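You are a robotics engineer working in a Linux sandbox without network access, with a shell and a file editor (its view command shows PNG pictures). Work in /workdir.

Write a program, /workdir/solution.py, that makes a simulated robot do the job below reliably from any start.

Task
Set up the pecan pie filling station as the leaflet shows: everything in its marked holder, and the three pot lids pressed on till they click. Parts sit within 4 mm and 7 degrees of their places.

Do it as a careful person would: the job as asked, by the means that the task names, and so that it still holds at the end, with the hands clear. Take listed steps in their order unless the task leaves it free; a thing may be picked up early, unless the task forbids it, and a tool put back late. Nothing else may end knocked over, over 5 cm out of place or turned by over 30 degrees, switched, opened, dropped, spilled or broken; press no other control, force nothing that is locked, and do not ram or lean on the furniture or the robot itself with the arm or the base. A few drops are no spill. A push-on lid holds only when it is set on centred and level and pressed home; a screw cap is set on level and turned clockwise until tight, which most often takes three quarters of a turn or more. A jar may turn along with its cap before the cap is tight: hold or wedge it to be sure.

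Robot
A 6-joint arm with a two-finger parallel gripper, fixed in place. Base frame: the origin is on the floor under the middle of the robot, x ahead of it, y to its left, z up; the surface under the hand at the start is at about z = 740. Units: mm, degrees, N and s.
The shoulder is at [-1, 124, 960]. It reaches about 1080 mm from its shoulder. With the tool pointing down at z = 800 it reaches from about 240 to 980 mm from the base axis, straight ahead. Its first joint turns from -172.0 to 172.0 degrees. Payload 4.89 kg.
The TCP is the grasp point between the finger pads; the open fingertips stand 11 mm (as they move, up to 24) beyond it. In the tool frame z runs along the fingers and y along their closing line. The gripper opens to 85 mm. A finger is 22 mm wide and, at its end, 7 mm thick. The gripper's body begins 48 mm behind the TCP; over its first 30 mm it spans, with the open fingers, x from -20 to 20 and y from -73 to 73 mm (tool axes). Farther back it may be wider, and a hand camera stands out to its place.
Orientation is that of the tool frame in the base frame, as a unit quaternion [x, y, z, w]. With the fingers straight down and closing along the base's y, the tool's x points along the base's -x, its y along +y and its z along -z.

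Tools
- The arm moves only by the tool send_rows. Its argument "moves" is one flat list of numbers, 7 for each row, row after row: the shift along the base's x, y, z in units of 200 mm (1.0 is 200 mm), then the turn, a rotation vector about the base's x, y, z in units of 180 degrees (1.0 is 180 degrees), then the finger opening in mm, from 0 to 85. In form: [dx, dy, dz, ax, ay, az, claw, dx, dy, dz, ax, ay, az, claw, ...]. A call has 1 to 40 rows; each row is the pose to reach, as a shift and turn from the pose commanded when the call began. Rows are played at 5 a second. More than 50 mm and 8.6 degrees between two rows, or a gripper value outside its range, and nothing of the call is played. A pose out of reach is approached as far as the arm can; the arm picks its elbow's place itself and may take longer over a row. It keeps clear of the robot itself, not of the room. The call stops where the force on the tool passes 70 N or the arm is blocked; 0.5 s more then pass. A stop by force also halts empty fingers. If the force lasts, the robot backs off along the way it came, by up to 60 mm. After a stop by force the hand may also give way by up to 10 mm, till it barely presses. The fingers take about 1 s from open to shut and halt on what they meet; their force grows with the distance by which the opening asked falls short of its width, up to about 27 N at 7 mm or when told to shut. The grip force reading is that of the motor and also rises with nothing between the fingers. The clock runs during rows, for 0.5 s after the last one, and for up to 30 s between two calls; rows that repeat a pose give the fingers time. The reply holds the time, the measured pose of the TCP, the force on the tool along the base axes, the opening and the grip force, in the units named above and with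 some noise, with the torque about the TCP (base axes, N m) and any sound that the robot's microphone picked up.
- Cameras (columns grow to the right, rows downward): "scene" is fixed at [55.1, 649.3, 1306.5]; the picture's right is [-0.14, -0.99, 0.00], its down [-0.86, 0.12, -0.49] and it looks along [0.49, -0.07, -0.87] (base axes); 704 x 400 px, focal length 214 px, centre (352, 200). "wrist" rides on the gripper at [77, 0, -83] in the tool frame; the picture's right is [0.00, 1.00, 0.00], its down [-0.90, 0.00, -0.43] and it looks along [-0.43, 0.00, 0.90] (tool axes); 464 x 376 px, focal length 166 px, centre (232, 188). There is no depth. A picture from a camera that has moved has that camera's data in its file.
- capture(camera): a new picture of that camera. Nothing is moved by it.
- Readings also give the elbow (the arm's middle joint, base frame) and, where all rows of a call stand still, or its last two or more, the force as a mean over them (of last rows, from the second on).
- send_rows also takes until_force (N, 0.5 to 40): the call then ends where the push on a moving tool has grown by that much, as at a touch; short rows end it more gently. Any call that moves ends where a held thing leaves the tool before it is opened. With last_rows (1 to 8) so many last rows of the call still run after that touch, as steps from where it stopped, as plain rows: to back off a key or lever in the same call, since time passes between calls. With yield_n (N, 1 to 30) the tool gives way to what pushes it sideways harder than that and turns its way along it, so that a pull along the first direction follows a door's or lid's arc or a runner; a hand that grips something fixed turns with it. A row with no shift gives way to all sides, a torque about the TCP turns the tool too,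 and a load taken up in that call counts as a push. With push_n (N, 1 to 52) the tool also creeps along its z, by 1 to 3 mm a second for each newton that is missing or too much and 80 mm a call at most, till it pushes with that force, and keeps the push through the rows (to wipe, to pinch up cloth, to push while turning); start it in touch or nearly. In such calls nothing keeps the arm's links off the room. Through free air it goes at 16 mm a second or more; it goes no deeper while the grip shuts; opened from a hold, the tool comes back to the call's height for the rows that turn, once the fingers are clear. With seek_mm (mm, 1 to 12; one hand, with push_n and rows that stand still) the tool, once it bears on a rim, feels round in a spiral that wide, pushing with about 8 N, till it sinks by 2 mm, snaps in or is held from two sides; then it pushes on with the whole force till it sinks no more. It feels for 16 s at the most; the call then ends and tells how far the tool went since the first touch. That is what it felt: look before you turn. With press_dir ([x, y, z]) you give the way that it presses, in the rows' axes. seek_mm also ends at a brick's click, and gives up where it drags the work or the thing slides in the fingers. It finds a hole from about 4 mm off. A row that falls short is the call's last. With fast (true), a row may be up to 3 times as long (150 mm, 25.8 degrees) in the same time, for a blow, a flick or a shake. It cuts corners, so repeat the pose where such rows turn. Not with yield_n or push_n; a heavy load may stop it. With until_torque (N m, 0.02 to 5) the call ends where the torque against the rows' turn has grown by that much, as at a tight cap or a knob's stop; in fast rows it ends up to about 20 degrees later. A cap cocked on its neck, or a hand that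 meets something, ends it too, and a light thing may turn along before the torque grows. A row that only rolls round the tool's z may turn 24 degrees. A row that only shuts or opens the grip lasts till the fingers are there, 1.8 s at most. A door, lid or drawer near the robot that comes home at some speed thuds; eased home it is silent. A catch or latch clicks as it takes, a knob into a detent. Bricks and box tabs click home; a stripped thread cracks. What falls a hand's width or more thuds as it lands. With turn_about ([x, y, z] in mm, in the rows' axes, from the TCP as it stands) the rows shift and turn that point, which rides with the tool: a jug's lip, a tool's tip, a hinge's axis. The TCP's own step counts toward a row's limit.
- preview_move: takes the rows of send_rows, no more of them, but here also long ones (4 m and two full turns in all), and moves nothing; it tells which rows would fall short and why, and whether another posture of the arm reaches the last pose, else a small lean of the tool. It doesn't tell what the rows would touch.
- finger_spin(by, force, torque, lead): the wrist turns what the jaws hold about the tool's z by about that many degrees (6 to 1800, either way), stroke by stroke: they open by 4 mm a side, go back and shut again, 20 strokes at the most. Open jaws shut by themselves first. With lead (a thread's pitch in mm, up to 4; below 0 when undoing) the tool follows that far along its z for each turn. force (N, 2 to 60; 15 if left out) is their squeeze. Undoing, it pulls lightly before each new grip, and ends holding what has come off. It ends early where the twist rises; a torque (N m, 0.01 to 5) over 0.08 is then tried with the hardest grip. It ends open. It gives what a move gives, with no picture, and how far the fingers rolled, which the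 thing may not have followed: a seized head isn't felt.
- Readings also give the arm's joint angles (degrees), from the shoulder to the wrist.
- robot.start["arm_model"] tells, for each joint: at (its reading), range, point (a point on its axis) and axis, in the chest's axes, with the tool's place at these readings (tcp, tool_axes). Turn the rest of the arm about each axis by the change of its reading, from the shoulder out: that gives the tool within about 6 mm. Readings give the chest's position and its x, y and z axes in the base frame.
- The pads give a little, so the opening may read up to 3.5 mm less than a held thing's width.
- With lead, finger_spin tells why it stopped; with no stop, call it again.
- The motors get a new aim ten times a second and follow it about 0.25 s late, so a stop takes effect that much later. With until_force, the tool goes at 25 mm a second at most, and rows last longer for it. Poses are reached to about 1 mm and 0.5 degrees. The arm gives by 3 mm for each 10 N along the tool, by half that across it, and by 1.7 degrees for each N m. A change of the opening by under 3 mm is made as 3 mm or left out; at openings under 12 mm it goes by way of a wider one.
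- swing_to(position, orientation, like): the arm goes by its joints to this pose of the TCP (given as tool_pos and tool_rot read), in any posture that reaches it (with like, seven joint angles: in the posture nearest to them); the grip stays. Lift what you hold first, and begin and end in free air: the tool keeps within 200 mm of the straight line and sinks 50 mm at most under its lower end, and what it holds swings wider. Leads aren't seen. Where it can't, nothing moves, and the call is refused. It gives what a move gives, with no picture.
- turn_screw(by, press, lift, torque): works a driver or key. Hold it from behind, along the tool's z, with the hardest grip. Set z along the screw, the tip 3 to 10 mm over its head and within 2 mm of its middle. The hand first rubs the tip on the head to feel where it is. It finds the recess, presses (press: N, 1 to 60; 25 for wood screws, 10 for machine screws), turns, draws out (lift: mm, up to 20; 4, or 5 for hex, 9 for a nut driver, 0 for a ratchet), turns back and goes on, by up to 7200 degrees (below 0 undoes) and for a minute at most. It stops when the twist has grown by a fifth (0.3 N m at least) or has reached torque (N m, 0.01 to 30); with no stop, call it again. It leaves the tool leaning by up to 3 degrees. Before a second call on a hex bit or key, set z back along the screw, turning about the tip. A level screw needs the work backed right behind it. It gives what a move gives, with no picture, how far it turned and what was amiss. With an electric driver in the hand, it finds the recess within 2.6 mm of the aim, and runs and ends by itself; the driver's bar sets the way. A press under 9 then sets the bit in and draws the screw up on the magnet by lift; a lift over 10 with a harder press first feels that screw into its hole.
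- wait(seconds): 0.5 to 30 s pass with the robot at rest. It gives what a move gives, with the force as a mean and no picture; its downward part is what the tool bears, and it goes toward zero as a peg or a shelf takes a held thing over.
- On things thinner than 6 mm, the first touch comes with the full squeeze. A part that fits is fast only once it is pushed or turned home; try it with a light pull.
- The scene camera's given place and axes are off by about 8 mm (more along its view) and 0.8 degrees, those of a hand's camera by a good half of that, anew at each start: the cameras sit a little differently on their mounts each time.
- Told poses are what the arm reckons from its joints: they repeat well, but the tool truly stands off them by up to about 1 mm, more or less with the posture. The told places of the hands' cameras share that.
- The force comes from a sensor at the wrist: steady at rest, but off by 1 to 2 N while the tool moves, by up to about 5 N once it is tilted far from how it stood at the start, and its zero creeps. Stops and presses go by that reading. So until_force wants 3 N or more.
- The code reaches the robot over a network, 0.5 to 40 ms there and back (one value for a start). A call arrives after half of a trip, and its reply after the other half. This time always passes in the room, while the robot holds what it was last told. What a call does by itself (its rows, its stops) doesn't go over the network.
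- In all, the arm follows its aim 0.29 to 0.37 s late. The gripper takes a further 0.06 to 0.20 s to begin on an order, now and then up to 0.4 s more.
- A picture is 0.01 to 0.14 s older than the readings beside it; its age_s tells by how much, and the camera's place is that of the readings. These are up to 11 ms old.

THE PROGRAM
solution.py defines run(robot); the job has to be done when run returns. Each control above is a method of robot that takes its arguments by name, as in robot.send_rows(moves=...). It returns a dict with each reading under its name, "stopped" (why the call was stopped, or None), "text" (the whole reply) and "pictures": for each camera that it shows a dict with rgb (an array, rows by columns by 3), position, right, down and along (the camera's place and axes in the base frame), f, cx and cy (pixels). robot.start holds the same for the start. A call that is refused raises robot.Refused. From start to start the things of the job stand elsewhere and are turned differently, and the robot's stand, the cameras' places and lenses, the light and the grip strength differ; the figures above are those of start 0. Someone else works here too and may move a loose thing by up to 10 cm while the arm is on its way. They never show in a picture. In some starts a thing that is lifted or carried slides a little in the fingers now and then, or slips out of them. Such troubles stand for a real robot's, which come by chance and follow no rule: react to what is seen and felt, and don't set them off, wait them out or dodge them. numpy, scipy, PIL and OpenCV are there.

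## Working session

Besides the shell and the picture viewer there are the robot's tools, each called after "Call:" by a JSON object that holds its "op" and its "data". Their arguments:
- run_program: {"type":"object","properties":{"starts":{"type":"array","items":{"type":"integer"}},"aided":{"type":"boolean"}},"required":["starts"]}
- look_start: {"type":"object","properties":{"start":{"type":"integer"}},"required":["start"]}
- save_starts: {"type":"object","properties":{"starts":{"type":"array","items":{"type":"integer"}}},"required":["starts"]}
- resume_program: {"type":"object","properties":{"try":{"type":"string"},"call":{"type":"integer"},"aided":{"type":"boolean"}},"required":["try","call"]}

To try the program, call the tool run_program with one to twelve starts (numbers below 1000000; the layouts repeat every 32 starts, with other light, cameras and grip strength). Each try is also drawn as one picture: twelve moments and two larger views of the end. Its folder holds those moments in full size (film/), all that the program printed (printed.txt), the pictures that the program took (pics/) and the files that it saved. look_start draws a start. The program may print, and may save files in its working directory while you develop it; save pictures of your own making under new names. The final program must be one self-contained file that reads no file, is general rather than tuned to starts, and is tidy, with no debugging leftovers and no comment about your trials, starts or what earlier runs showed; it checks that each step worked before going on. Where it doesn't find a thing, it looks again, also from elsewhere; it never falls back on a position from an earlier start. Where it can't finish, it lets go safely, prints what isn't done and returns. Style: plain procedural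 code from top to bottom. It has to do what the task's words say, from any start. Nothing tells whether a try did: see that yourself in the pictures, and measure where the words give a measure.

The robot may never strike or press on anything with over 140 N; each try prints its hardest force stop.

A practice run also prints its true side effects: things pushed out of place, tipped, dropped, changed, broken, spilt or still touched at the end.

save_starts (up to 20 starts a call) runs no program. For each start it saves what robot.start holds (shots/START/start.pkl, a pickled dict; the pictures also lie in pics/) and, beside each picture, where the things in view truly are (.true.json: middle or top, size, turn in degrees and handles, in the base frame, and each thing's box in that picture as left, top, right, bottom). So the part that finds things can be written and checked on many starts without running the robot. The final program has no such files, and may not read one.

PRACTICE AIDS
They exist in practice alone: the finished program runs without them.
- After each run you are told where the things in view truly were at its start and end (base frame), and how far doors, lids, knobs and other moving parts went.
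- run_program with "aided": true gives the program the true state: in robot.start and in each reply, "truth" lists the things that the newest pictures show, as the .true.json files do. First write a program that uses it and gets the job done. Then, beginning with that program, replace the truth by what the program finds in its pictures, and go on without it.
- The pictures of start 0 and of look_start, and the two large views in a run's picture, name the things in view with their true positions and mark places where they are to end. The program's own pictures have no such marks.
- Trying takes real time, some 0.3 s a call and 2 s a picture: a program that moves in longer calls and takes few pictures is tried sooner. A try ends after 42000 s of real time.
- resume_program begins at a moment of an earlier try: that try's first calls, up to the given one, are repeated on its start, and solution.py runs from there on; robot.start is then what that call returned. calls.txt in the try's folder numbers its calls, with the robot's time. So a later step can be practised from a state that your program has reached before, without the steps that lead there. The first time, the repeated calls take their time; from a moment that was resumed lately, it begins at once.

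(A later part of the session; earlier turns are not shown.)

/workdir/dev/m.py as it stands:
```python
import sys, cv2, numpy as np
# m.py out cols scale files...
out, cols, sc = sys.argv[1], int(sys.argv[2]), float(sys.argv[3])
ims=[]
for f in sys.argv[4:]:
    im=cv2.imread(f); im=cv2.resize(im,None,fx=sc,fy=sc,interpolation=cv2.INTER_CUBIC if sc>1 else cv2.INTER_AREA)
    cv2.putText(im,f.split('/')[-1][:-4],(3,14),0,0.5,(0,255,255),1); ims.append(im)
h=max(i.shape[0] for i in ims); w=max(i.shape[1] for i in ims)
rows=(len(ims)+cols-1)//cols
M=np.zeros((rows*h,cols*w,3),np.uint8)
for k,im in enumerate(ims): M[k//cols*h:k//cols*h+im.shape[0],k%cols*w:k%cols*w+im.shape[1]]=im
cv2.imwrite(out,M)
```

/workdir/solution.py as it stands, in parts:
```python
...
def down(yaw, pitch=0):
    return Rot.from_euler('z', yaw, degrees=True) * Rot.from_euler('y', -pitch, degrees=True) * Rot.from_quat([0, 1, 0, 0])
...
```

View /workdir/view/a.png

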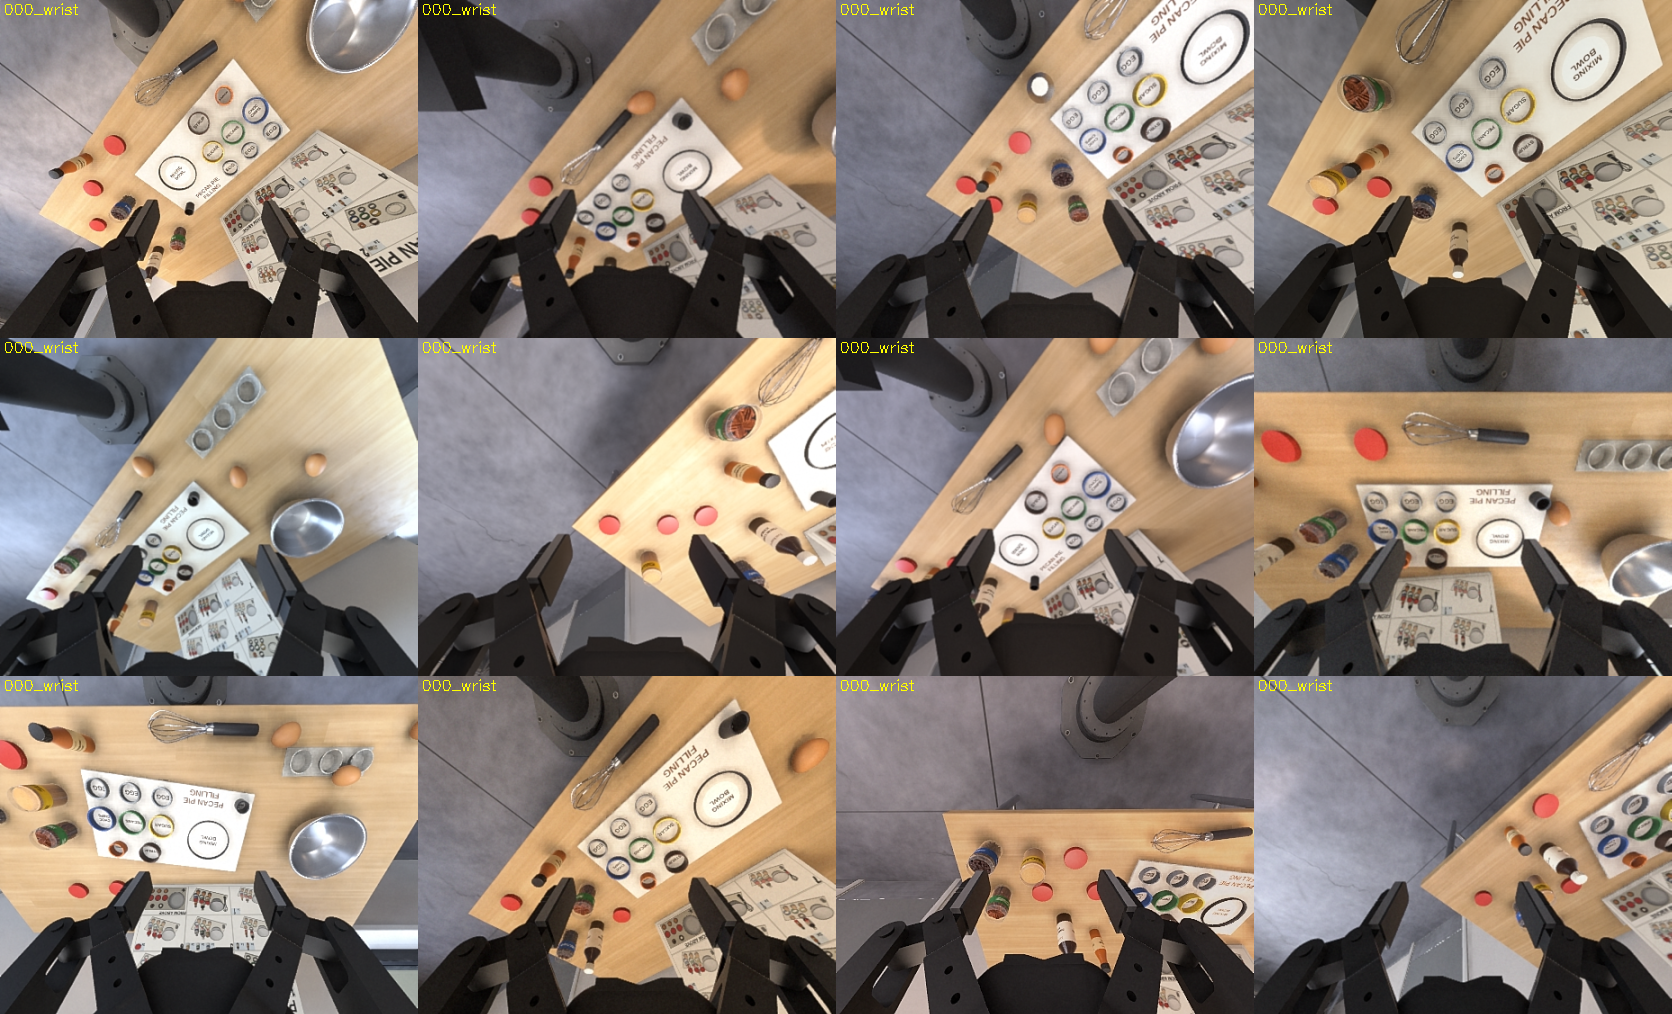

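View /workdir/start0/pics/000_scene.png

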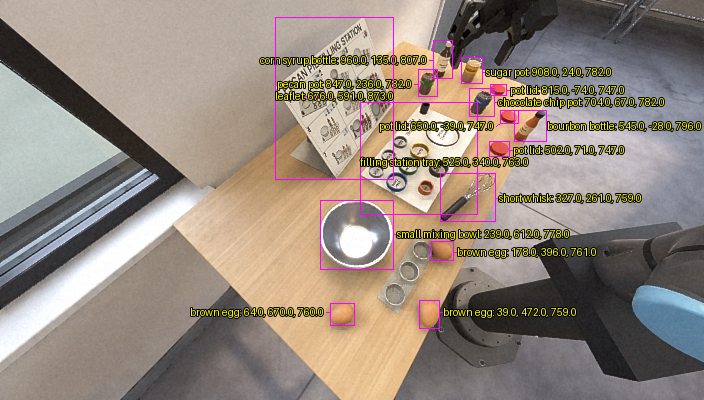

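```bash
cd /workdir; df -h . | tail -1; python3 -c "
import pickle,numpy as np
for s in range(32):
    d=pickle.load(open(f'shots/{s}/start.pkl','rb')); w=d['pictures']['wrist']; m=d['arm_model']
    if s==0: print(d.keys(), m)
    print(s,d['tool_pos'],d['tool_rot'],d.get('chest position'),round(w['f'],1),w['cx'],w['rgb'].shape,np.round(d['pictures']['scene']['position']))
"; python3 dev/m.py view/a.png 4 1 $(ls runs/006_start20/pics/*wrist.png | sed -n '18,45p' | awk 'NR%2==0' | head -12)
```

```text
/dev/vda        252G  1.6G   80G   2% /
dict_keys(['stopped', 'text', 'time', 'tool_pos', 'tool_rot', 'wrist_force', 'ft_torque', 'opening', 'grip_force', 'joint angles', 'elbow', 'chest position', 'chest axes', 'pictures', 'arm_model']) {'at': [26.36, 2.91, 0.0, 95.77, 98.69, 89.98, 26.37], 'range': [[-170.0, 170.0], [-95.0, 112.0], [0.0, 0.0], [2.0, 164.0], [-66.0, 273.0], [-170.0, 170.0], [-175.0, 175.0]], 'point': [[60.0, 0.0, 0.0], [-1.3, 123.7, 0.0], [-1.3, 123.7, 0.0], [76.2, 15.9, 424.5], [423.5, 187.9, 365.2], [367.1, 301.7, 365.2], [456.7, 346.1, 265.3]], 'axis': [[0.0, 0.0, 1.0], [-0.444, 0.896, 0.0], [0.0, 0.0, 0.0], [-0.444, 0.896, 0.0], [0.444, -0.896, 0.0], [-0.896, -0.444, -0.0001], [0.0, 0.0004, -1.0]], 'slides': [False, False, False, False, False, False, False], 'tcp': [456.7, 346.2, 123.2], 'tool_axes': [[-1.0, 0.0001, 0.0], [0.0001, 1.0, 0.0004], [0.0, 0.0004, -1.0]]}
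0 [456.7, 346.2, 1083.3] [0.0, 1.0, 0.0, 0.0] [0.1, 0.1, 960.1] 166.3 232.0 (376, 464, 3) [  55.  649. 1306.]
1 [95.7, 521.0, 1027.6] [0.0, 1.0, 0.0, 0.0] [-0.0, -0.1, 959.8] 166.3 232.0 (376, 464, 3) [ 400.  647. 1466.]
2 [457.6, 310.7, 993.6] [-0.001, 1.0, 0.0, -0.001] [-0.0, 0.1, 960.1] 166.3 232.0 (376, 464, 3) [  49.  648. 1305.]
3 [213.5, 431.6, 994.0] [0.0, 1.0, 0.0, 0.0] [-0.1, 0.0, 960.0] 166.3 232.0 (376, 464, 3) [ 399.  649. 1305.]
4 [569.5, 114.7, 1005.5] [0.0, 1.0, 0.0, -0.001] [0.1, 0.1, 959.9] 166.3 232.0 (376, 464, 3) [ 396.  646. 1466.]
5 [387.9, 476.6, 1016.2] [0.0, 1.0, 0.0, 0.0] [0.0, -0.1, 959.9] 166.3 232.0 (376, 464, 3) [  53. -642. 1469.]
6 [433.8, 227.6, 1045.4] [0.0, 1.0, 0.0, -0.001] [-0.1, -0.0, 960.1] 166.3 232.0 (376, 464, 3) [ 398.  498. 1306.]
7 [450.1, -75.9, 1003.7] [-0.001, 1.0, -0.001, 0.0] [-0.0, -0.1, 960.0] 166.3 232.0 (376, 464, 3) [ 399.  497. 1466.]
8 [392.6, 293.5, 1003.1] [-0.001, 1.0, 0.0, -0.001] [0.2, -0.0, 959.9] 166.3 232.0 (376, 464, 3) [  53.  505. 1467.]
9 [432.0, 341.5, 987.0] [-0.001, 1.0, 0.001, 0.001] [0.0, 0.1, 959.9] 166.3 232.0 (376, 464, 3) [ 400. -494. 1466.]
10 [391.7, 247.5, 1059.6] [-0.001, 1.0, -0.002, 0.0] [-0.1, -0.1, 960.2] 166.3 232.0 (376, 464, 3) [ 400.  500. 1305.]
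11 [105.7, 447.8, 1060.8] [0.0, 1.0, 0.0, 0.0] [-0.0, 0.1, 959.9] 166.3 232.0 (376, 464, 3) [ 400.  648. 1465.]
12 [254.2, 591.7, 1061.1] [0.0, 1.0, 0.001, 0.0] [-0.2, 0.0, 960.0] 166.3 232.0 (376, 464, 3) [  55.  502. 1307.]
13 [584.6, 177.3, 1026.9] [0.0, 1.0, 0.0, 0.0] [0.1, 0.1, 960.2] 166.3 232.0 (376, 464, 3) [ 220.  646. 1466.]
14 [535.1, 165.5, 1049.4] [0.0, 1.0, 0.0, 0.0] [-0.1, 0.1, 960.0] 166.3 232.0 (376, 464, 3) [ 223.  652. 1466.]
15 [643.8, -22.7, 1021.4] [0.0, 1.0, 0.0, 0.0] [0.1, 0.0, 959.9] 166.3 232.0 (376, 464, 3) [ 224.  648. 1466.]
16 [458.8, 373.7, 1028.6] [-0.001, 1.0, 0.0, -0.001] [-0.1, 0.1, 960.1] 166.3 232.0 (376, 464, 3) [ 401. -493. 1468.]
17 [350.3, 407.4, 1088.4] [0.0, 1.0, 0.0, 0.0] [0.1, -0.0, 960.1] 166.3 232.0 (376, 464, 3) [ 225. -643. 1470.]
18 [164.0, 473.4, 1028.1] [0.0, 1.0, 0.0, 0.0] [-0.1, -0.0, 960.0] 166.3 232.0 (376, 464, 3) [ 399.  499. 1465.]
19 [310.9, 450.6, 1014.4] [0.0, 1.0, -0.001, -0.001] [-0.0, -0.0, 960.1] 166.3 232.0 (376, 464, 3) [  49. -640. 1473.]
20 [484.2, -28.3, 982.9] [-0.001, 1.0, -0.001, 0.0] [-0.1, -0.1, 959.9] 166.3 232.0 (376, 464, 3) [ 226. -497. 1307.]
21 [595.5, -218.8, 1045.2] [-0.001, 1.0, -0.001, 0.0] [0.0, 0.0, 959.9] 166.3 232.0 (376, 464, 3) [ 223. -494. 1308.]
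22 [362.3, 495.6, 1061.4] [0.0, 1.0, 0.0, 0.0] [0.0, -0.1, 959.8] 166.3 232.0 (376, 464, 3) [  52. -492. 1468.]
23 [537.4, 159.0, 1047.4] [0.001, 1.0, 0.002, -0.001] [0.1, -0.2, 960.1] 166.3 232.0 (376, 464, 3) [ 223.  649. 1466.]
24 [546.9, 122.5, 1053.1] [-0.001, 1.0, 0.0, 0.001] [0.0, 0.1, 960.1] 166.3 232.0 (376, 464, 3) [ 401.  644. 1307.]
25 [521.8, 203.4, 1036.7] [0.0, 1.0, 0.0, -0.001] [0.0, -0.1, 960.0] 166.3 232.0 (376, 464, 3) [  57.  650. 1308.]
26 [589.5, -109.4, 1023.7] [0.0, 1.0, 0.0, 0.0] [0.2, 0.0, 960.0] 166.3 232.0 (376, 464, 3) [ 222.  497. 1466.]
27 [398.4, 269.4, 1011.1] [0.0, 1.0, 0.0, -0.001] [0.1, 0.1, 960.0] 166.3 232.0 (376, 464, 3) [ 396.  646. 1467.]
28 [388.5, -324.0, 987.0] [-0.001, 1.0, 0.0, 0.0] [-0.2, -0.0, 959.8] 166.3 232.0 (376, 464, 3) [ 405.  497. 1307.]
29 [202.2, 517.0, 1050.1] [0.0, 1.0, 0.0, 0.0] [0.1, -0.0, 960.0] 166.3 232.0 (376, 464, 3) [ 216. -492. 1471.]
30 [560.1, 22.5, 1037.7] [0.0, 1.0, 0.0, 0.0] [0.1, 0.0, 959.9] 166.3 232.0 (376, 464, 3) [ 400.  497. 1466.]
31 [552.9, 90.2, 1053.6] [0.0, 1.0, 0.0, 0.0] [-0.1, 0.2, 960.0] 166.3 232.0 (376, 464, 3) [ 222.  647. 1466.]
```

View /workdir/view/a.png

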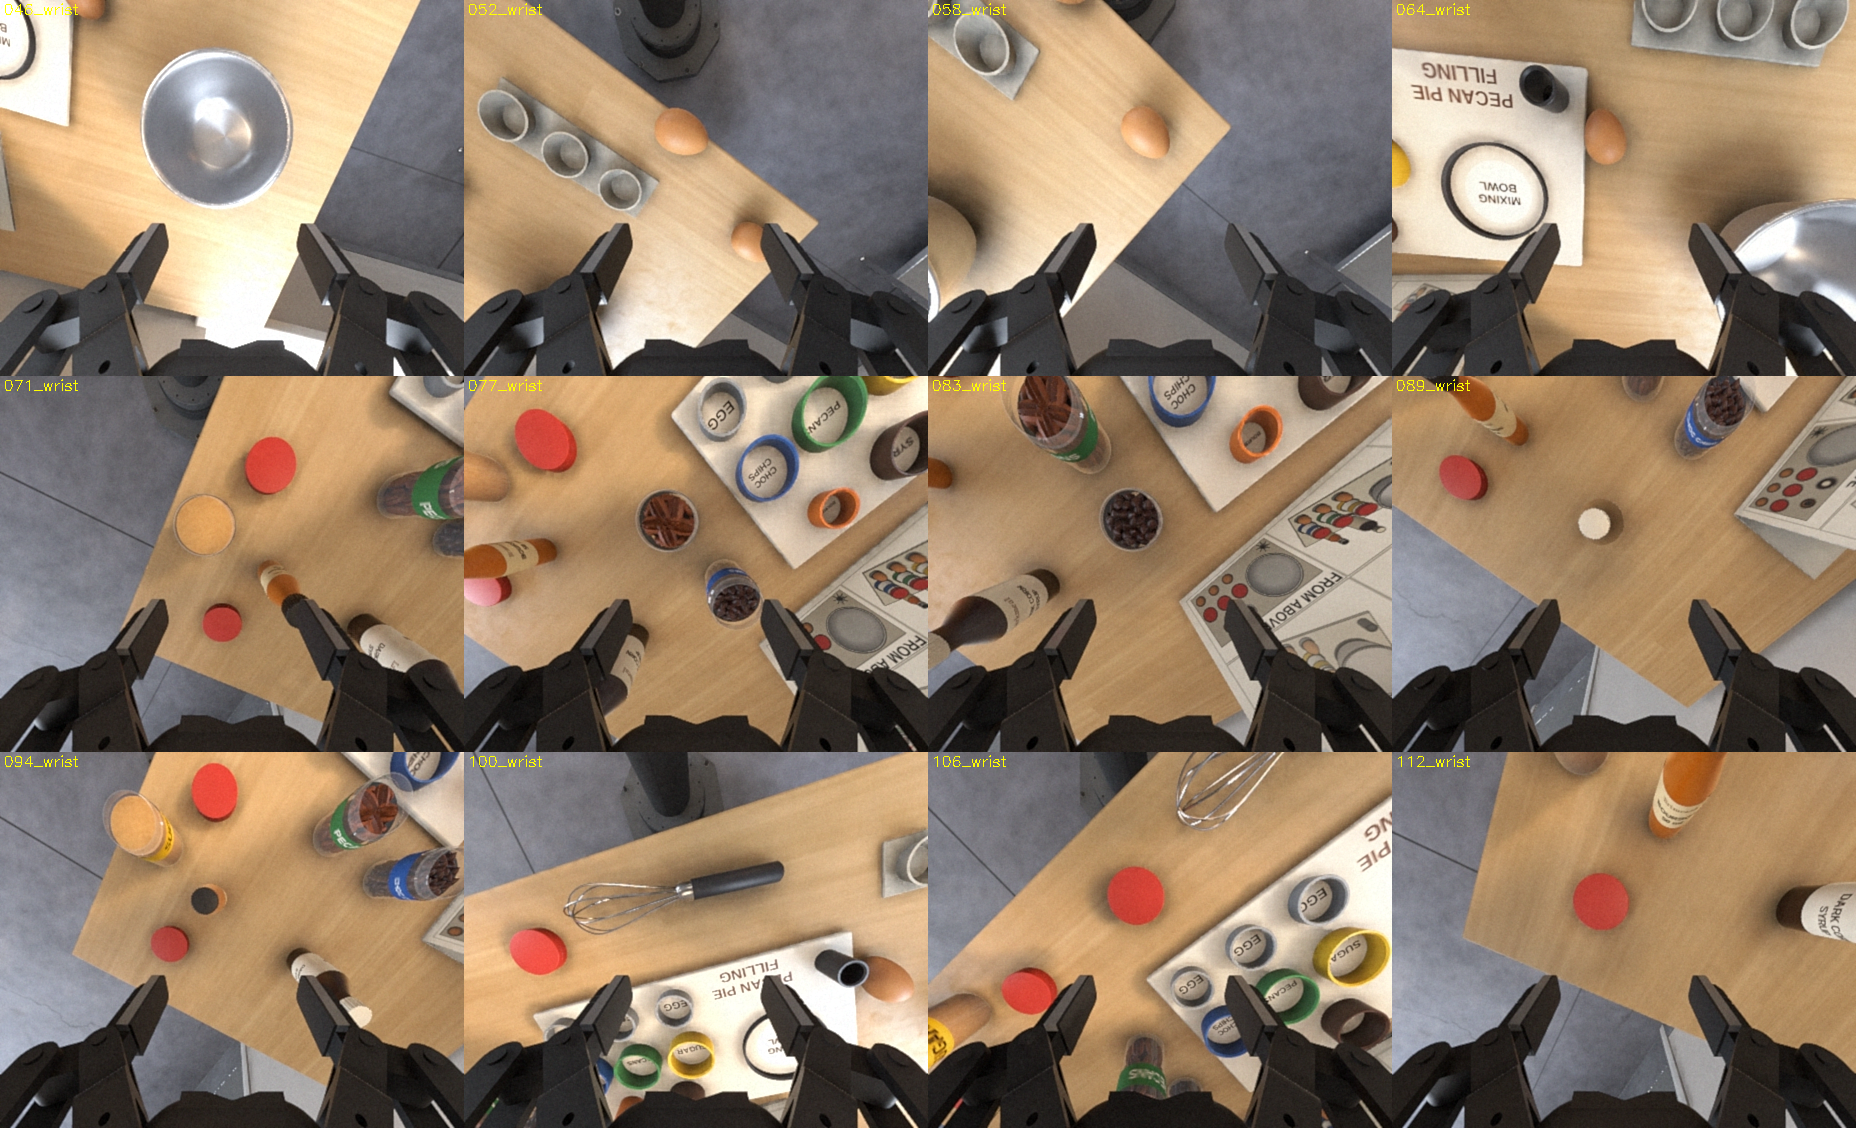

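```bash
mkdir -p /workdir/src && cd /workdir && cat > src/1_shapes.py <<'EOF'
"""Sets up the pecan pie filling station: bowl, eggs, bottles, pots, lids and whisk, in the leaflet's order.

Every thing has a model. The model is found in the wrist camera's pictures by its colours, fitted there by its
edges, and used to keep the hand clear of it. Lengths are in mm, angles in degrees and forces in N.
"""
from types import SimpleNamespace as Record

import cv2
import numpy as np
from scipy.ndimage import gaussian_filter1d
from scipy.spatial.transform import Rotation

TABLE = 740.0
UP = np.array([0.0, 0.0, 1.0])
AXIS = np.array([60.0, 0.0, 960.0])      # where the arm's first two joints cross

state = Record()


class Trouble(Exception):
    """A step did not work out."""


# ---------------------------------------------------------------- vectors

def unit(v):
    v = np.asarray(v, float)
    return v / (np.linalg.norm(v, axis=-1, keepdims=True) + 1e-12)


def turn(axis, angle):
    return Rotation.from_rotvec(unit(axis) * np.radians(angle)).as_matrix()


def heading(angle):
    return np.array([np.cos(np.radians(angle)), np.sin(np.radians(angle)), 0.0])


def bearing(v):
    return np.degrees(np.arctan2(v[1], v[0]))


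def between(a, b):
    return np.degrees(np.arccos(np.clip(unit(a) @ unit(b), -1, 1)))


def wrap(angle):
    return (angle + 180) % 360 - 180


def swing(a, b):
    """The shortest rotation that takes direction a to direction b."""
    return turn(np.cross(a, b), between(a, b))


def axes(z, x):
    z = unit(z)
    x = unit(x - z * (z @ x))
    return np.column_stack([x, np.cross(z, x), z])


def pointing_down(yaw, pitch=0.0):
    """The tool's axes with the fingers down, or pitched away from the camera's side."""
    return turn(UP, yaw) @ turn([0, 1, 0], 180 - pitch)


# ---------------------------------------------------------------- models

def turned(rows, at=(0, 0, 0)):
    """A solid of revolution from rows of radius, height and the colour of the stretch that begins there."""
    profile = np.array([row[:2] for row in rows], float)
    size = profile.max(0)
    mirrored = profile - [[3, 0]] * (profile[:, :1] < 0.01)
    mask = np.zeros((int(size[1] * 4) + 240, int(size[0] * 4) + 120), np.uint8)
    cv2.fillPoly(mask, [np.round((mirrored + [0, 30]) * 64).astype(np.int32)], 1, shift=4)
    field = (cv2.distanceTransform(1 - mask, cv2.DIST_L2, 5) - cv2.distanceTransform(mask, cv2.DIST_L2, 5)) / 4
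    return Record(profile=profile, colours=[row[2] for row in rows[:-1]], field=field, at=np.array(at, float),
                  middle=at + UP * size[1] / 2, span=np.hypot(size[0], size[1] / 2))


def ring(at, radius, height, colour):
    outer = radius + 3
    return turned([(radius, 0, None), (outer, 0, colour), (outer, height, colour), (radius, height, colour),
                   (radius, 0, None)], at)


def slab(at, size, colour, lean=0.0):
    """A box whose top face, of that colour, has its middle at the given point."""
    rot = turn([1, 0, 0], lean)
    half = np.array(size) / 2
    return Record(profile=None, colour=colour, at=np.array(at, float), half=half, rot=rot,
                  middle=at - rot[:, 2] * half[2], span=np.linalg.norm(half))


def pot(label, filling):
    return [turned([(0, 0, None), (25, 0, 'clear'), (27, 3, 'clear'), (27, 44.2, label), (27, 66.5, 'clear'),
                    (27, 69, 'clear'), (24.3, 74, 'clear'), (24.3, 84, filling), (0, 84, None)])]


def egg():
    s = -np.cos(np.linspace(0, np.pi, 19))
    radius = 21.2 * np.sqrt(1 - s * s) * (1 - 0.134 * s + 0.02 * s * s)
    return [turned([(r, 28.4 * (1 + z), 'shell') for r, z in zip(radius, s)])]


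HOLDERS = {'bowl': ring((-110, 22, 0), 55.7, 6, 'black'),
           'egg 1': ring((18, -80, 0), 21, 14, 'grey'),
           'egg 2': ring((95, -80, 0), 21, 14, 'grey'),
           'egg 3': ring((172, -80, 0), 21, 14, 'grey'),
           'syrup': ring((50, 78, 0), 25, 22, 'brown'),
           'bourbon': ring((140, 78, 0), 18, 22, 'orange'),
           'sugar': ring((18, -5, 0), 28.2, 18, 'yellow'),
           'pecans': ring((95, -5, 0), 28.2, 18, 'green'),
           'chocolate': ring((172, -5, 0), 28.2, 18, 'blue'),
           'whisk': ring((-178, -88, 0), 12, 34, 'black')}

MODELS = {
    'tray': [slab((0, 0, 0), (418, 234, 12), 'white')] + list(HOLDERS.values()),
    'leaflet': [slab((0, -23, 131.5), (423, 296, 40), 'paper', lean=60.3)],
    'flat': [slab((0, 0, 3), (195, 60, 3), 'pulp')] + [ring((x, 0, 3), 21, 16, 'pulp') for x in (-65, 0, 65)],
    'bowl': [turned([(0, 0, None), (43, 0, 'mirror'), (57, 10, 'mirror'), (67, 25, 'mirror'), (75, 45, 'mirror'),
                     (80, 71, 'mirror'), (84.5, 73.5, 'mirror'), (83, 76, 'steel'), (0, 76, None)])],
    'egg': egg(),
    'syrup': [turned([(0, 0, None), (21.6, 0, 'syrup'), (24.1, 2, 'syrup'), (24.1, 29.3, 'cream'), (24.1, 87, 'syrup'),
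                      (18.3, 95, 'syrup'), (10.2, 109, 'syrup'), (10.2, 121, None), (12.2, 121, 'cap'),
                      (12.2, 135, 'cap'), (0, 135, None)])],
    'bourbon': [turned([(0, 0, None), (14.7, 0, 'amber'), (16.8, 2, 'amber'), (16.8, 29.4, 'cream'),
                        (16.8, 64.6, 'amber'), (12.9, 78, 'amber'), (11.6, 82, 'amber'), (11.6, 98.7, 'black'),
                        (11.6, 111.5, 'black'), (0, 111.5, None)])],
    'sugar': pot('yellow', 'sugar'),
    'pecans': pot('green', 'pecans'),
    'chocolate': pot('blue', 'chocolate'),
    'lid': [turned([(0, 0, None), (28.7, 0, 'red'), (28.7, 14, 'red'), (0, 14, None)])],
    'whisk': [turned([(0, 0, None), (8.4, 0, 'black'), (10.6, 3, 'black'), (10.6, 91, 'black'), (8, 94, 'black'),
                      (5.5, 94, 'steel'), (5.5, 111, 'wire'), (15, 150, 'wire'), (26, 195, 'wire'), (20, 217, 'wire'),
                      (0, 227, None)])]}


def new_thing(kind, pos, rot):
    return Record(kind=kind, pos=np.array(pos, float), rot=np.array(rot, float), place=None)


def part_distance(part, points):
    """How far points in the thing's own axes lie outside one of its parts."""
    if part.profile is None:
        beyond = np.abs((points - part.middle) @ part.rot) - part.half
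        return np.linalg.norm(np.maximum(beyond, 0), axis=1) + np.minimum(beyond.max(1), 0)
    points = points - part.at
    row, column = (points[:, 2] + 30) * 4, np.hypot(points[:, 0], points[:, 1]) * 4
    i = np.clip(row + 0.5, 0, part.field.shape[0] - 1).astype(int)
    j = np.minimum(column + 0.5, part.field.shape[1] - 1).astype(int)
    return part.field[i, j] + np.maximum(np.hypot(row - i, column - j) - 1, 0) / 4


def distance(points, things, limit):
    """How far each point lies from the nearest of the things, up to a limit."""
    flat = points.reshape(-1, 3)
    result = np.full(len(flat), float(limit))
    if not len(flat):
        return result.reshape(points.shape[:-1])
    low, high, square = flat.min(0), flat.max(0), (flat * flat).sum(1)
    for thing in things:
        for part in MODELS[thing.kind]:
            middle, span = thing.pos + thing.rot @ part.middle, part.span + limit
            if np.linalg.norm(middle - np.clip(middle, low, high)) < span:
                near = np.flatnonzero(square - 2 * flat @ middle < span * span - middle @ middle)
                result[near] = np.minimum(result[near], part_distance(part, (flat[near] - thing.pos) @ thing.rot))
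    return result.reshape(points.shape[:-1])


def on_profile(part, t, angle):
    """Points of a solid of revolution; t counts along the rows of its profile."""
    rows = np.arange(len(part.profile))
    r, z = np.interp(t, rows, part.profile[:, 0]), np.interp(t, rows, part.profile[:, 1])
    return part.at + np.column_stack([r * np.cos(angle), r * np.sin(angle), z])


def skin(thing, step=6.0):
    """Points all over a round thing."""
    part = MODELS[thing.kind][0]
    run = np.r_[0, np.cumsum(np.hypot(*np.diff(part.profile, axis=0).T))]
    t = np.r_[np.arange(len(run)), np.interp(np.arange(0, run[-1], step * 1.5), run, np.arange(len(run)))]
    count = int(part.profile[:, 0].max() * 6.3 / step / 4 + 1) * 4
    points = on_profile(part, np.repeat(t, count), np.tile(np.arange(count) * 2 * np.pi / count, len(t)))
    return thing.pos + points @ thing.rot.T


def middle_of(thing):
    return thing.pos + thing.rot @ MODELS[thing.kind][0].middle


def tilt_of(thing):
    return between(thing.rot[:, 2], UP)


EOF
cat > src/2_arm.py <<'EOF'
# ---------------------------------------------------------------- the hand and the arm

def fingertip(opening):
    """How far the fingertips stand beyond the TCP."""
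    return np.interp(opening, [0, 30, 43, 55, 70, 85], [24.2, 23.5, 22.2, 20.2, 16.5, 11])


def hand_boxes(opening):
    """The hand as boxes in the tool's axes: lower corner, upper corner and the room that each one wants."""
    tip, y = fingertip(opening), opening / 2
    finger = [((-11, y, tip - 12), (11, y + 7.5, tip), 1.5), ((-11, y, tip - 38), (11, y + 12, tip - 12), 2.5),
              ((-14, y, tip - 48), (14, y + 20, tip - 38), 4), ((-20, y - 6, -55), (20, y + 31, tip - 48), 5),
              ((-20, 30, -100), (20, max(y + 31, 62), -55), 5)]
    other = [((a[0], -b[1], a[2]), (b[0], -a[1], b[2]), room) for a, b, room in finger]
    return finger + other + [((-20, -42, -80), (20, 42, -48), 4), ((-36, -42, -200), (36, 42, -80), 6),
                             ((-56, -17, -122), (-32, 17, -85), 6), ((36, -10, -130), (66, 10, -105), 6),
                             ((63, -15, -118), (99, 15, -85), 6)]


def hand_points(opening):
    """Points on the hand's faces in the tool's axes, and the room that each one wants."""
    opening = round(opening)
    if opening not in state.hands:
        points, rooms = [], []
        for low, high, room in hand_boxes(opening):
            lines = [np.linspace(a, b, int((b - a) / (3.5 * room)) + 2) for a, b in zip(low, high)]
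            grid = np.stack(np.meshgrid(*lines), -1).reshape(-1, 3)
            grid = grid[(np.isclose(grid, low) | np.isclose(grid, high)).any(1)]
            points.append(grid)
            rooms.append(np.full(len(grid), room))
        state.hands[opening] = np.vstack(points), np.concatenate(rooms)
    return state.hands[opening]


def posture(pos, rot):
    """The last joint's angle and points along the arm's middle for a pose of the tool; None if out of reach."""
    tool = rot[:, 2]
    wrist = pos - 242 * tool - AXIS
    if np.hypot(*wrist[:2]) < 230:
        return None
    out = heading(bearing(wrist) - np.degrees(np.arcsin(133.3 / np.hypot(*wrist[:2]))))
    side = np.array([-out[1], out[0], 0])
    droop = np.arctan2(-tool @ out, -tool[2])
    link = np.cos(droop) * out - np.sin(droop) * UP
    knuckle = wrist - 99.7 * link
    x, z = knuckle @ out, knuckle[2]
    if not 250 < np.hypot(x, z) < 808 or abs(tool @ side) > 0.92 or x < 120:
        return None
    bend = np.arccos((x * x + z * z - 425 ** 2 - 392.2 ** 2) / (2 * 425 * 392.2))
    lift = np.arctan2(x, z) - np.arctan2(392.2 * np.sin(bend), 425 + 392.2 * np.cos(bend))
    roll = np.degrees(np.arctan2(rot[:, 0] @ np.cross(link, tool), rot[:, 0] @ -link))
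    if abs(roll) > 170 or not -60 < np.degrees(lift + bend - droop) < 265:
        return None
    elbow, end = 425 * (np.sin(lift) * out + np.cos(lift) * UP), x * out + z * UP
    forearm = np.linspace(elbow, end, 6)
    return roll, AXIS + np.vstack([forearm, (end + knuckle) / 2, knuckle, knuckle + 20 * side, wrist, wrist + 50 * tool])


def clearance(poses, opening, things, load=None, limit=25.0):
    """For each pose, the room to spare round the arm, the hand and its load (points in the tool's axes)."""
    arms = [posture(*pose) for pose in poses]
    result = np.full(len(poses), -999.0)
    able = [i for i, arm in enumerate(arms) if arm]
    if able:
        points, rooms = hand_points(opening)
        if load is not None:
            points, rooms = np.vstack([points, load]), np.r_[rooms, np.zeros(len(load))]
        hand = np.array([poses[i][0] + points @ poses[i][1].T for i in able])
        arm = np.array([arms[i][1] for i in able])
        gaps = np.minimum(distance(hand, things, limit + 6) - rooms, 8 * (hand[..., 2] - TABLE - rooms + 0.5))
        arm_gaps = np.minimum(distance(arm, things, limit + 70), arm[..., 2] - TABLE) - 70
        result[able] = np.minimum(np.minimum(gaps.min(1), arm_gaps.min(1)), limit)
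    return result


def line(start, end, long_way=False, step=45.0, angle=8.0):
    """Poses at even steps from one pose to another: the fingers swing over and the hand rolls round them."""
    (p0, r0), (p1, r1) = start, end
    yaw0, yaw1 = (bearing(-(swing(r[:, 2], -UP) @ r)[:, 0]) for r in (r0, r1))
    roll = wrap(yaw1 - yaw0)
    if long_way:
        roll -= 360 * np.sign(roll)
    count = int(max(np.linalg.norm(p1 - p0) / step, (abs(roll) + 1.2 * between(r0[:, 2], r1[:, 2])) / angle)) + 1
    return [(p0 + (p1 - p0) * f, swing(-UP, r0[:, 2] * (1 - f) + r1[:, 2] * f) @ pointing_down(yaw0 + roll * f))
            for f in np.arange(1, count + 1) / count]


def note(reply):
    """Keeps the readings of a reply; a held thing goes along with the tool."""
    state.reply = reply
    state.tool = np.array(reply['tool_pos'], float), Rotation.from_quat(reply['tool_rot']).as_matrix()
    if state.held:
        pos, rot = state.tool
        state.held.pos, state.held.rot = pos + rot @ state.in_hand[0], rot @ state.in_hand[1]


def play(poses, opening=None, **options):
    """Sends the tool through the poses. Returns why it was stopped, or None."""
    state.opening = state.opening if opening is None else opening
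    for first in range(0, len(poses), 40):
        pos, rot = state.aim
        rows = [[*(p - pos) / 200, *Rotation.from_matrix(r @ rot.T).as_rotvec() / np.pi, state.opening]
                for p, r in poses[first:first + 40]]
        note(state.robot.send_rows(moves=[float(value) for row in rows for value in row], **options))
        if state.reply['stopped']:
            state.aim = state.tool
            return state.reply['stopped']
        state.aim = poses[first:first + 40][-1]
    return None


def move(poses, opening=None):
    stopped = play(poses + poses[-1:], opening)
    if stopped:
        raise Trouble('the arm was stopped: ' + stopped)


def shift(by, step=20.0):
    move(line(state.aim, (state.aim[0] + by, state.aim[1]), step=step))


def set_fingers(opening):
    if play([state.aim] * 2, opening):
        raise Trouble('the fingers were stopped')


def others(*but):
    return [thing for thing in state.things if not any(thing is one for one in but)]


def load_points():
    return (skin(state.held) - state.tool[0]) @ state.tool[1] if state.held else None


def route(goal, opening):
    """The lowest way to a pose that keeps well clear of everything: straight, or up, across and down."""
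    things, load = others(state.held), load_points()
    start = state.aim
    ends = clearance([start, goal], opening, things, load)
    best, best_gap = None, -3.0
    for rise in (None, 0, 20, 40, 60, 90, 120, 160, 200, 250, 300):
        corners = [start, goal]
        if rise is not None:
            height = max(start[0][2], goal[0][2]) + rise
            corners[1:1] = [(np.r_[pos[:2], height], rot) for pos, rot in corners]
        legs = [(a, b) for a, b in zip(corners, corners[1:])
                if np.linalg.norm(a[0] - b[0]) > 0.01 or not np.allclose(a[1], b[1], atol=1e-4)]
        for long_way in (False, True):
            across = [long_way and not np.allclose(a[1], b[1], atol=1e-4) for a, b in legs]
            poses = [start] + [pose for leg, way in zip(legs, across) for pose in line(*leg, way, 14, 6)]
            arms = [posture(*pose) for pose in poses[1:]]
            if not all(arms) or any(abs(a[0] - b[0]) > 40 for a, b in zip(arms, arms[1:])):
                continue
            wanted = np.full(len(poses), 20.0)
            for end, gap in zip((start, goal), ends):
                away = np.array([np.hypot(*(p - end[0])[:2]) + 1.5 * between(r[:, 0], end[1][:, 0]) for p, r in poses])
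                wanted = np.minimum(wanted, np.clip(gap, -6, 3) - 1 + away / 3)
            gap = (clearance(poses, opening, things, load) - wanted)[1:].min(initial=0)
            if gap > best_gap:
                step = 35 if state.held else 46
                best, best_gap = [pose for leg, way in zip(legs, across) for pose in line(*leg, way, step)], gap
            if gap >= 0:
                return best or [goal]
            break
    return best


def travel(goal, opening=None):
    poses = route(goal, max(state.reply['opening'], opening or 0))
    if poses is None:
        raise Trouble('there is no clear way for the arm')
    move(poses, opening)


EOF
cat > src/3_camera.py <<'EOF'
# ---------------------------------------------------------------- the wrist camera

def take_view():
    picture = state.robot.capture(camera='wrist')['pictures']['wrist']
    return new_view(picture, state.tool, state.reply['opening'])


def new_view(picture, tool, opening):
    return Record(rgb=picture['rgb'], pos=np.array(picture['position'], float),
                  rot=Rotation.from_matrix(np.column_stack([picture[k] for k in ('right', 'down', 'along')])).as_matrix(),
                  f=picture['f'], centre=np.array([picture['cx'], picture['cy']]) - 0.5, tool=tool, opening=opening)


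def viewpoints(target, reach, yaw, slope):
    """Poses that look at a point, the ones nearest to the wanted yaw and slope first."""
    options = []
    for swerve in range(-180, 180, 20):
        for steep in (25, 35, 45, 55, 65, 77, 88):
            for farther in (1.0, 1.25, 1.6):
                rot = pointing_down(yaw + swerve, 77 - steep)
                eye = target + reach * farther * (UP * np.sin(np.radians(steep))
                                                  - heading(yaw + swerve) * np.cos(np.radians(steep)))
                cost = abs(swerve) / 30 + abs(steep - slope) / 10 + 5 * (farther - 1)
                options.append((cost, eye - rot @ [77, 0, -83], rot))
    return [option[1:] for option in sorted(options, key=lambda option: option[0])]


def look(target, reach, yaw, slope, lowest=TABLE + 60):
    """Takes a picture of a point from about that distance, direction and slope."""
    poses = [pose for pose in viewpoints(target, reach, yaw, slope) if lowest < pose[0][2] < 1160]
    for first in range(0, len(poses), 20):
        batch = poses[first:first + 20]
        for pose, gap in zip(batch, clearance(batch, 85, others(state.held), load_points())):
            poses_there = route(pose, 85) if gap > 20 else None
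            if poses_there:
                move(poses_there, state.opening if state.held else 85)
                return take_view()
    raise Trouble('there is no place to look from')


EOF
cat > dev/log.py <<'EOF'

# ---- development only
import pickle as _pk
_LOG = []
_take_view = take_view
def take_view():
    import sys
    q = state.robot.capture(camera='wrist'); p = q['pictures']['wrist']
    _LOG.append(dict(picture={k: v for k, v in p.items() if k != 'rgb'}, tool=state.tool, opening=state.reply['opening'], truth=q.get('truth'),
        tag=sys._getframe(1).f_code.co_name + '<' + sys._getframe(2).f_code.co_name, time=state.reply['time'], mount=np.array(getattr(state, 'mount', np.zeros(6))),
        things=[(t.kind, t.pos.copy(), t.rot.copy(), t.place, t is state.held) for t in state.things]))
    _pk.dump(_LOG, open('log.pkl', 'wb'))
    if q.get('truth'): state.truth = q['truth']
    return new_view(p, state.tool, state.reply['opening'])
EOF
cat > dev/collect.py <<'EOF'
def run(robot):
    state.robot, state.hands, state.things, state.held, state.opening = robot, {}, [], None, 85
    note(robot.start); state.aim = state.tool
    shift(UP * (1100 - state.aim[0][2]), 45)
    look(AXIS * [1, 1, 0] + heading(25) * 600 + UP * TABLE, 500, 25, 77, 1080)
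    t = [x for x in state.truth if 'tray' in x['name']][0]
    c = np.array([*t['centre'][:2], TABLE]); yaw = t['yaw'] + 90
    if heading(yaw) @ (c - AXIS) < 0: yaw += 180
    X, Y = heading(yaw - 90), heading(yaw)
    for x, y, d, s in ((450, 100, 0, 65), (400, -120, -60, 77), (170, -100, 50, 77), (-170, -100, -50, 77), (-420, -150, 60, 77), (-400, 50, 0, 65)):
        look(c + X * x + Y * y, 430, yaw + d, s, 1050)
    l = [x for x in _LOG[0]['truth'] + robot.start['truth'] if 'leaflet' in x['name']][0]
    state.things.append(new_thing('leaflet', [*l['centre'][:2], TABLE], turn(UP, l['yaw'])))
    for x, y, r, d, s in ((-40, -20, 300, 80, 65), (0, -20, 300, 0, 45), (40, -20, 300, -80, 65), (0, -40, 290, 0, 88)):
        look(c + X * x + Y * y, r, yaw + d, s, 930)
EOF
cat src/1* src/2* src/3* dev/log.py dev/collect.py > solution.py; python3 -c "import solution"
```

```text
(no output)
```

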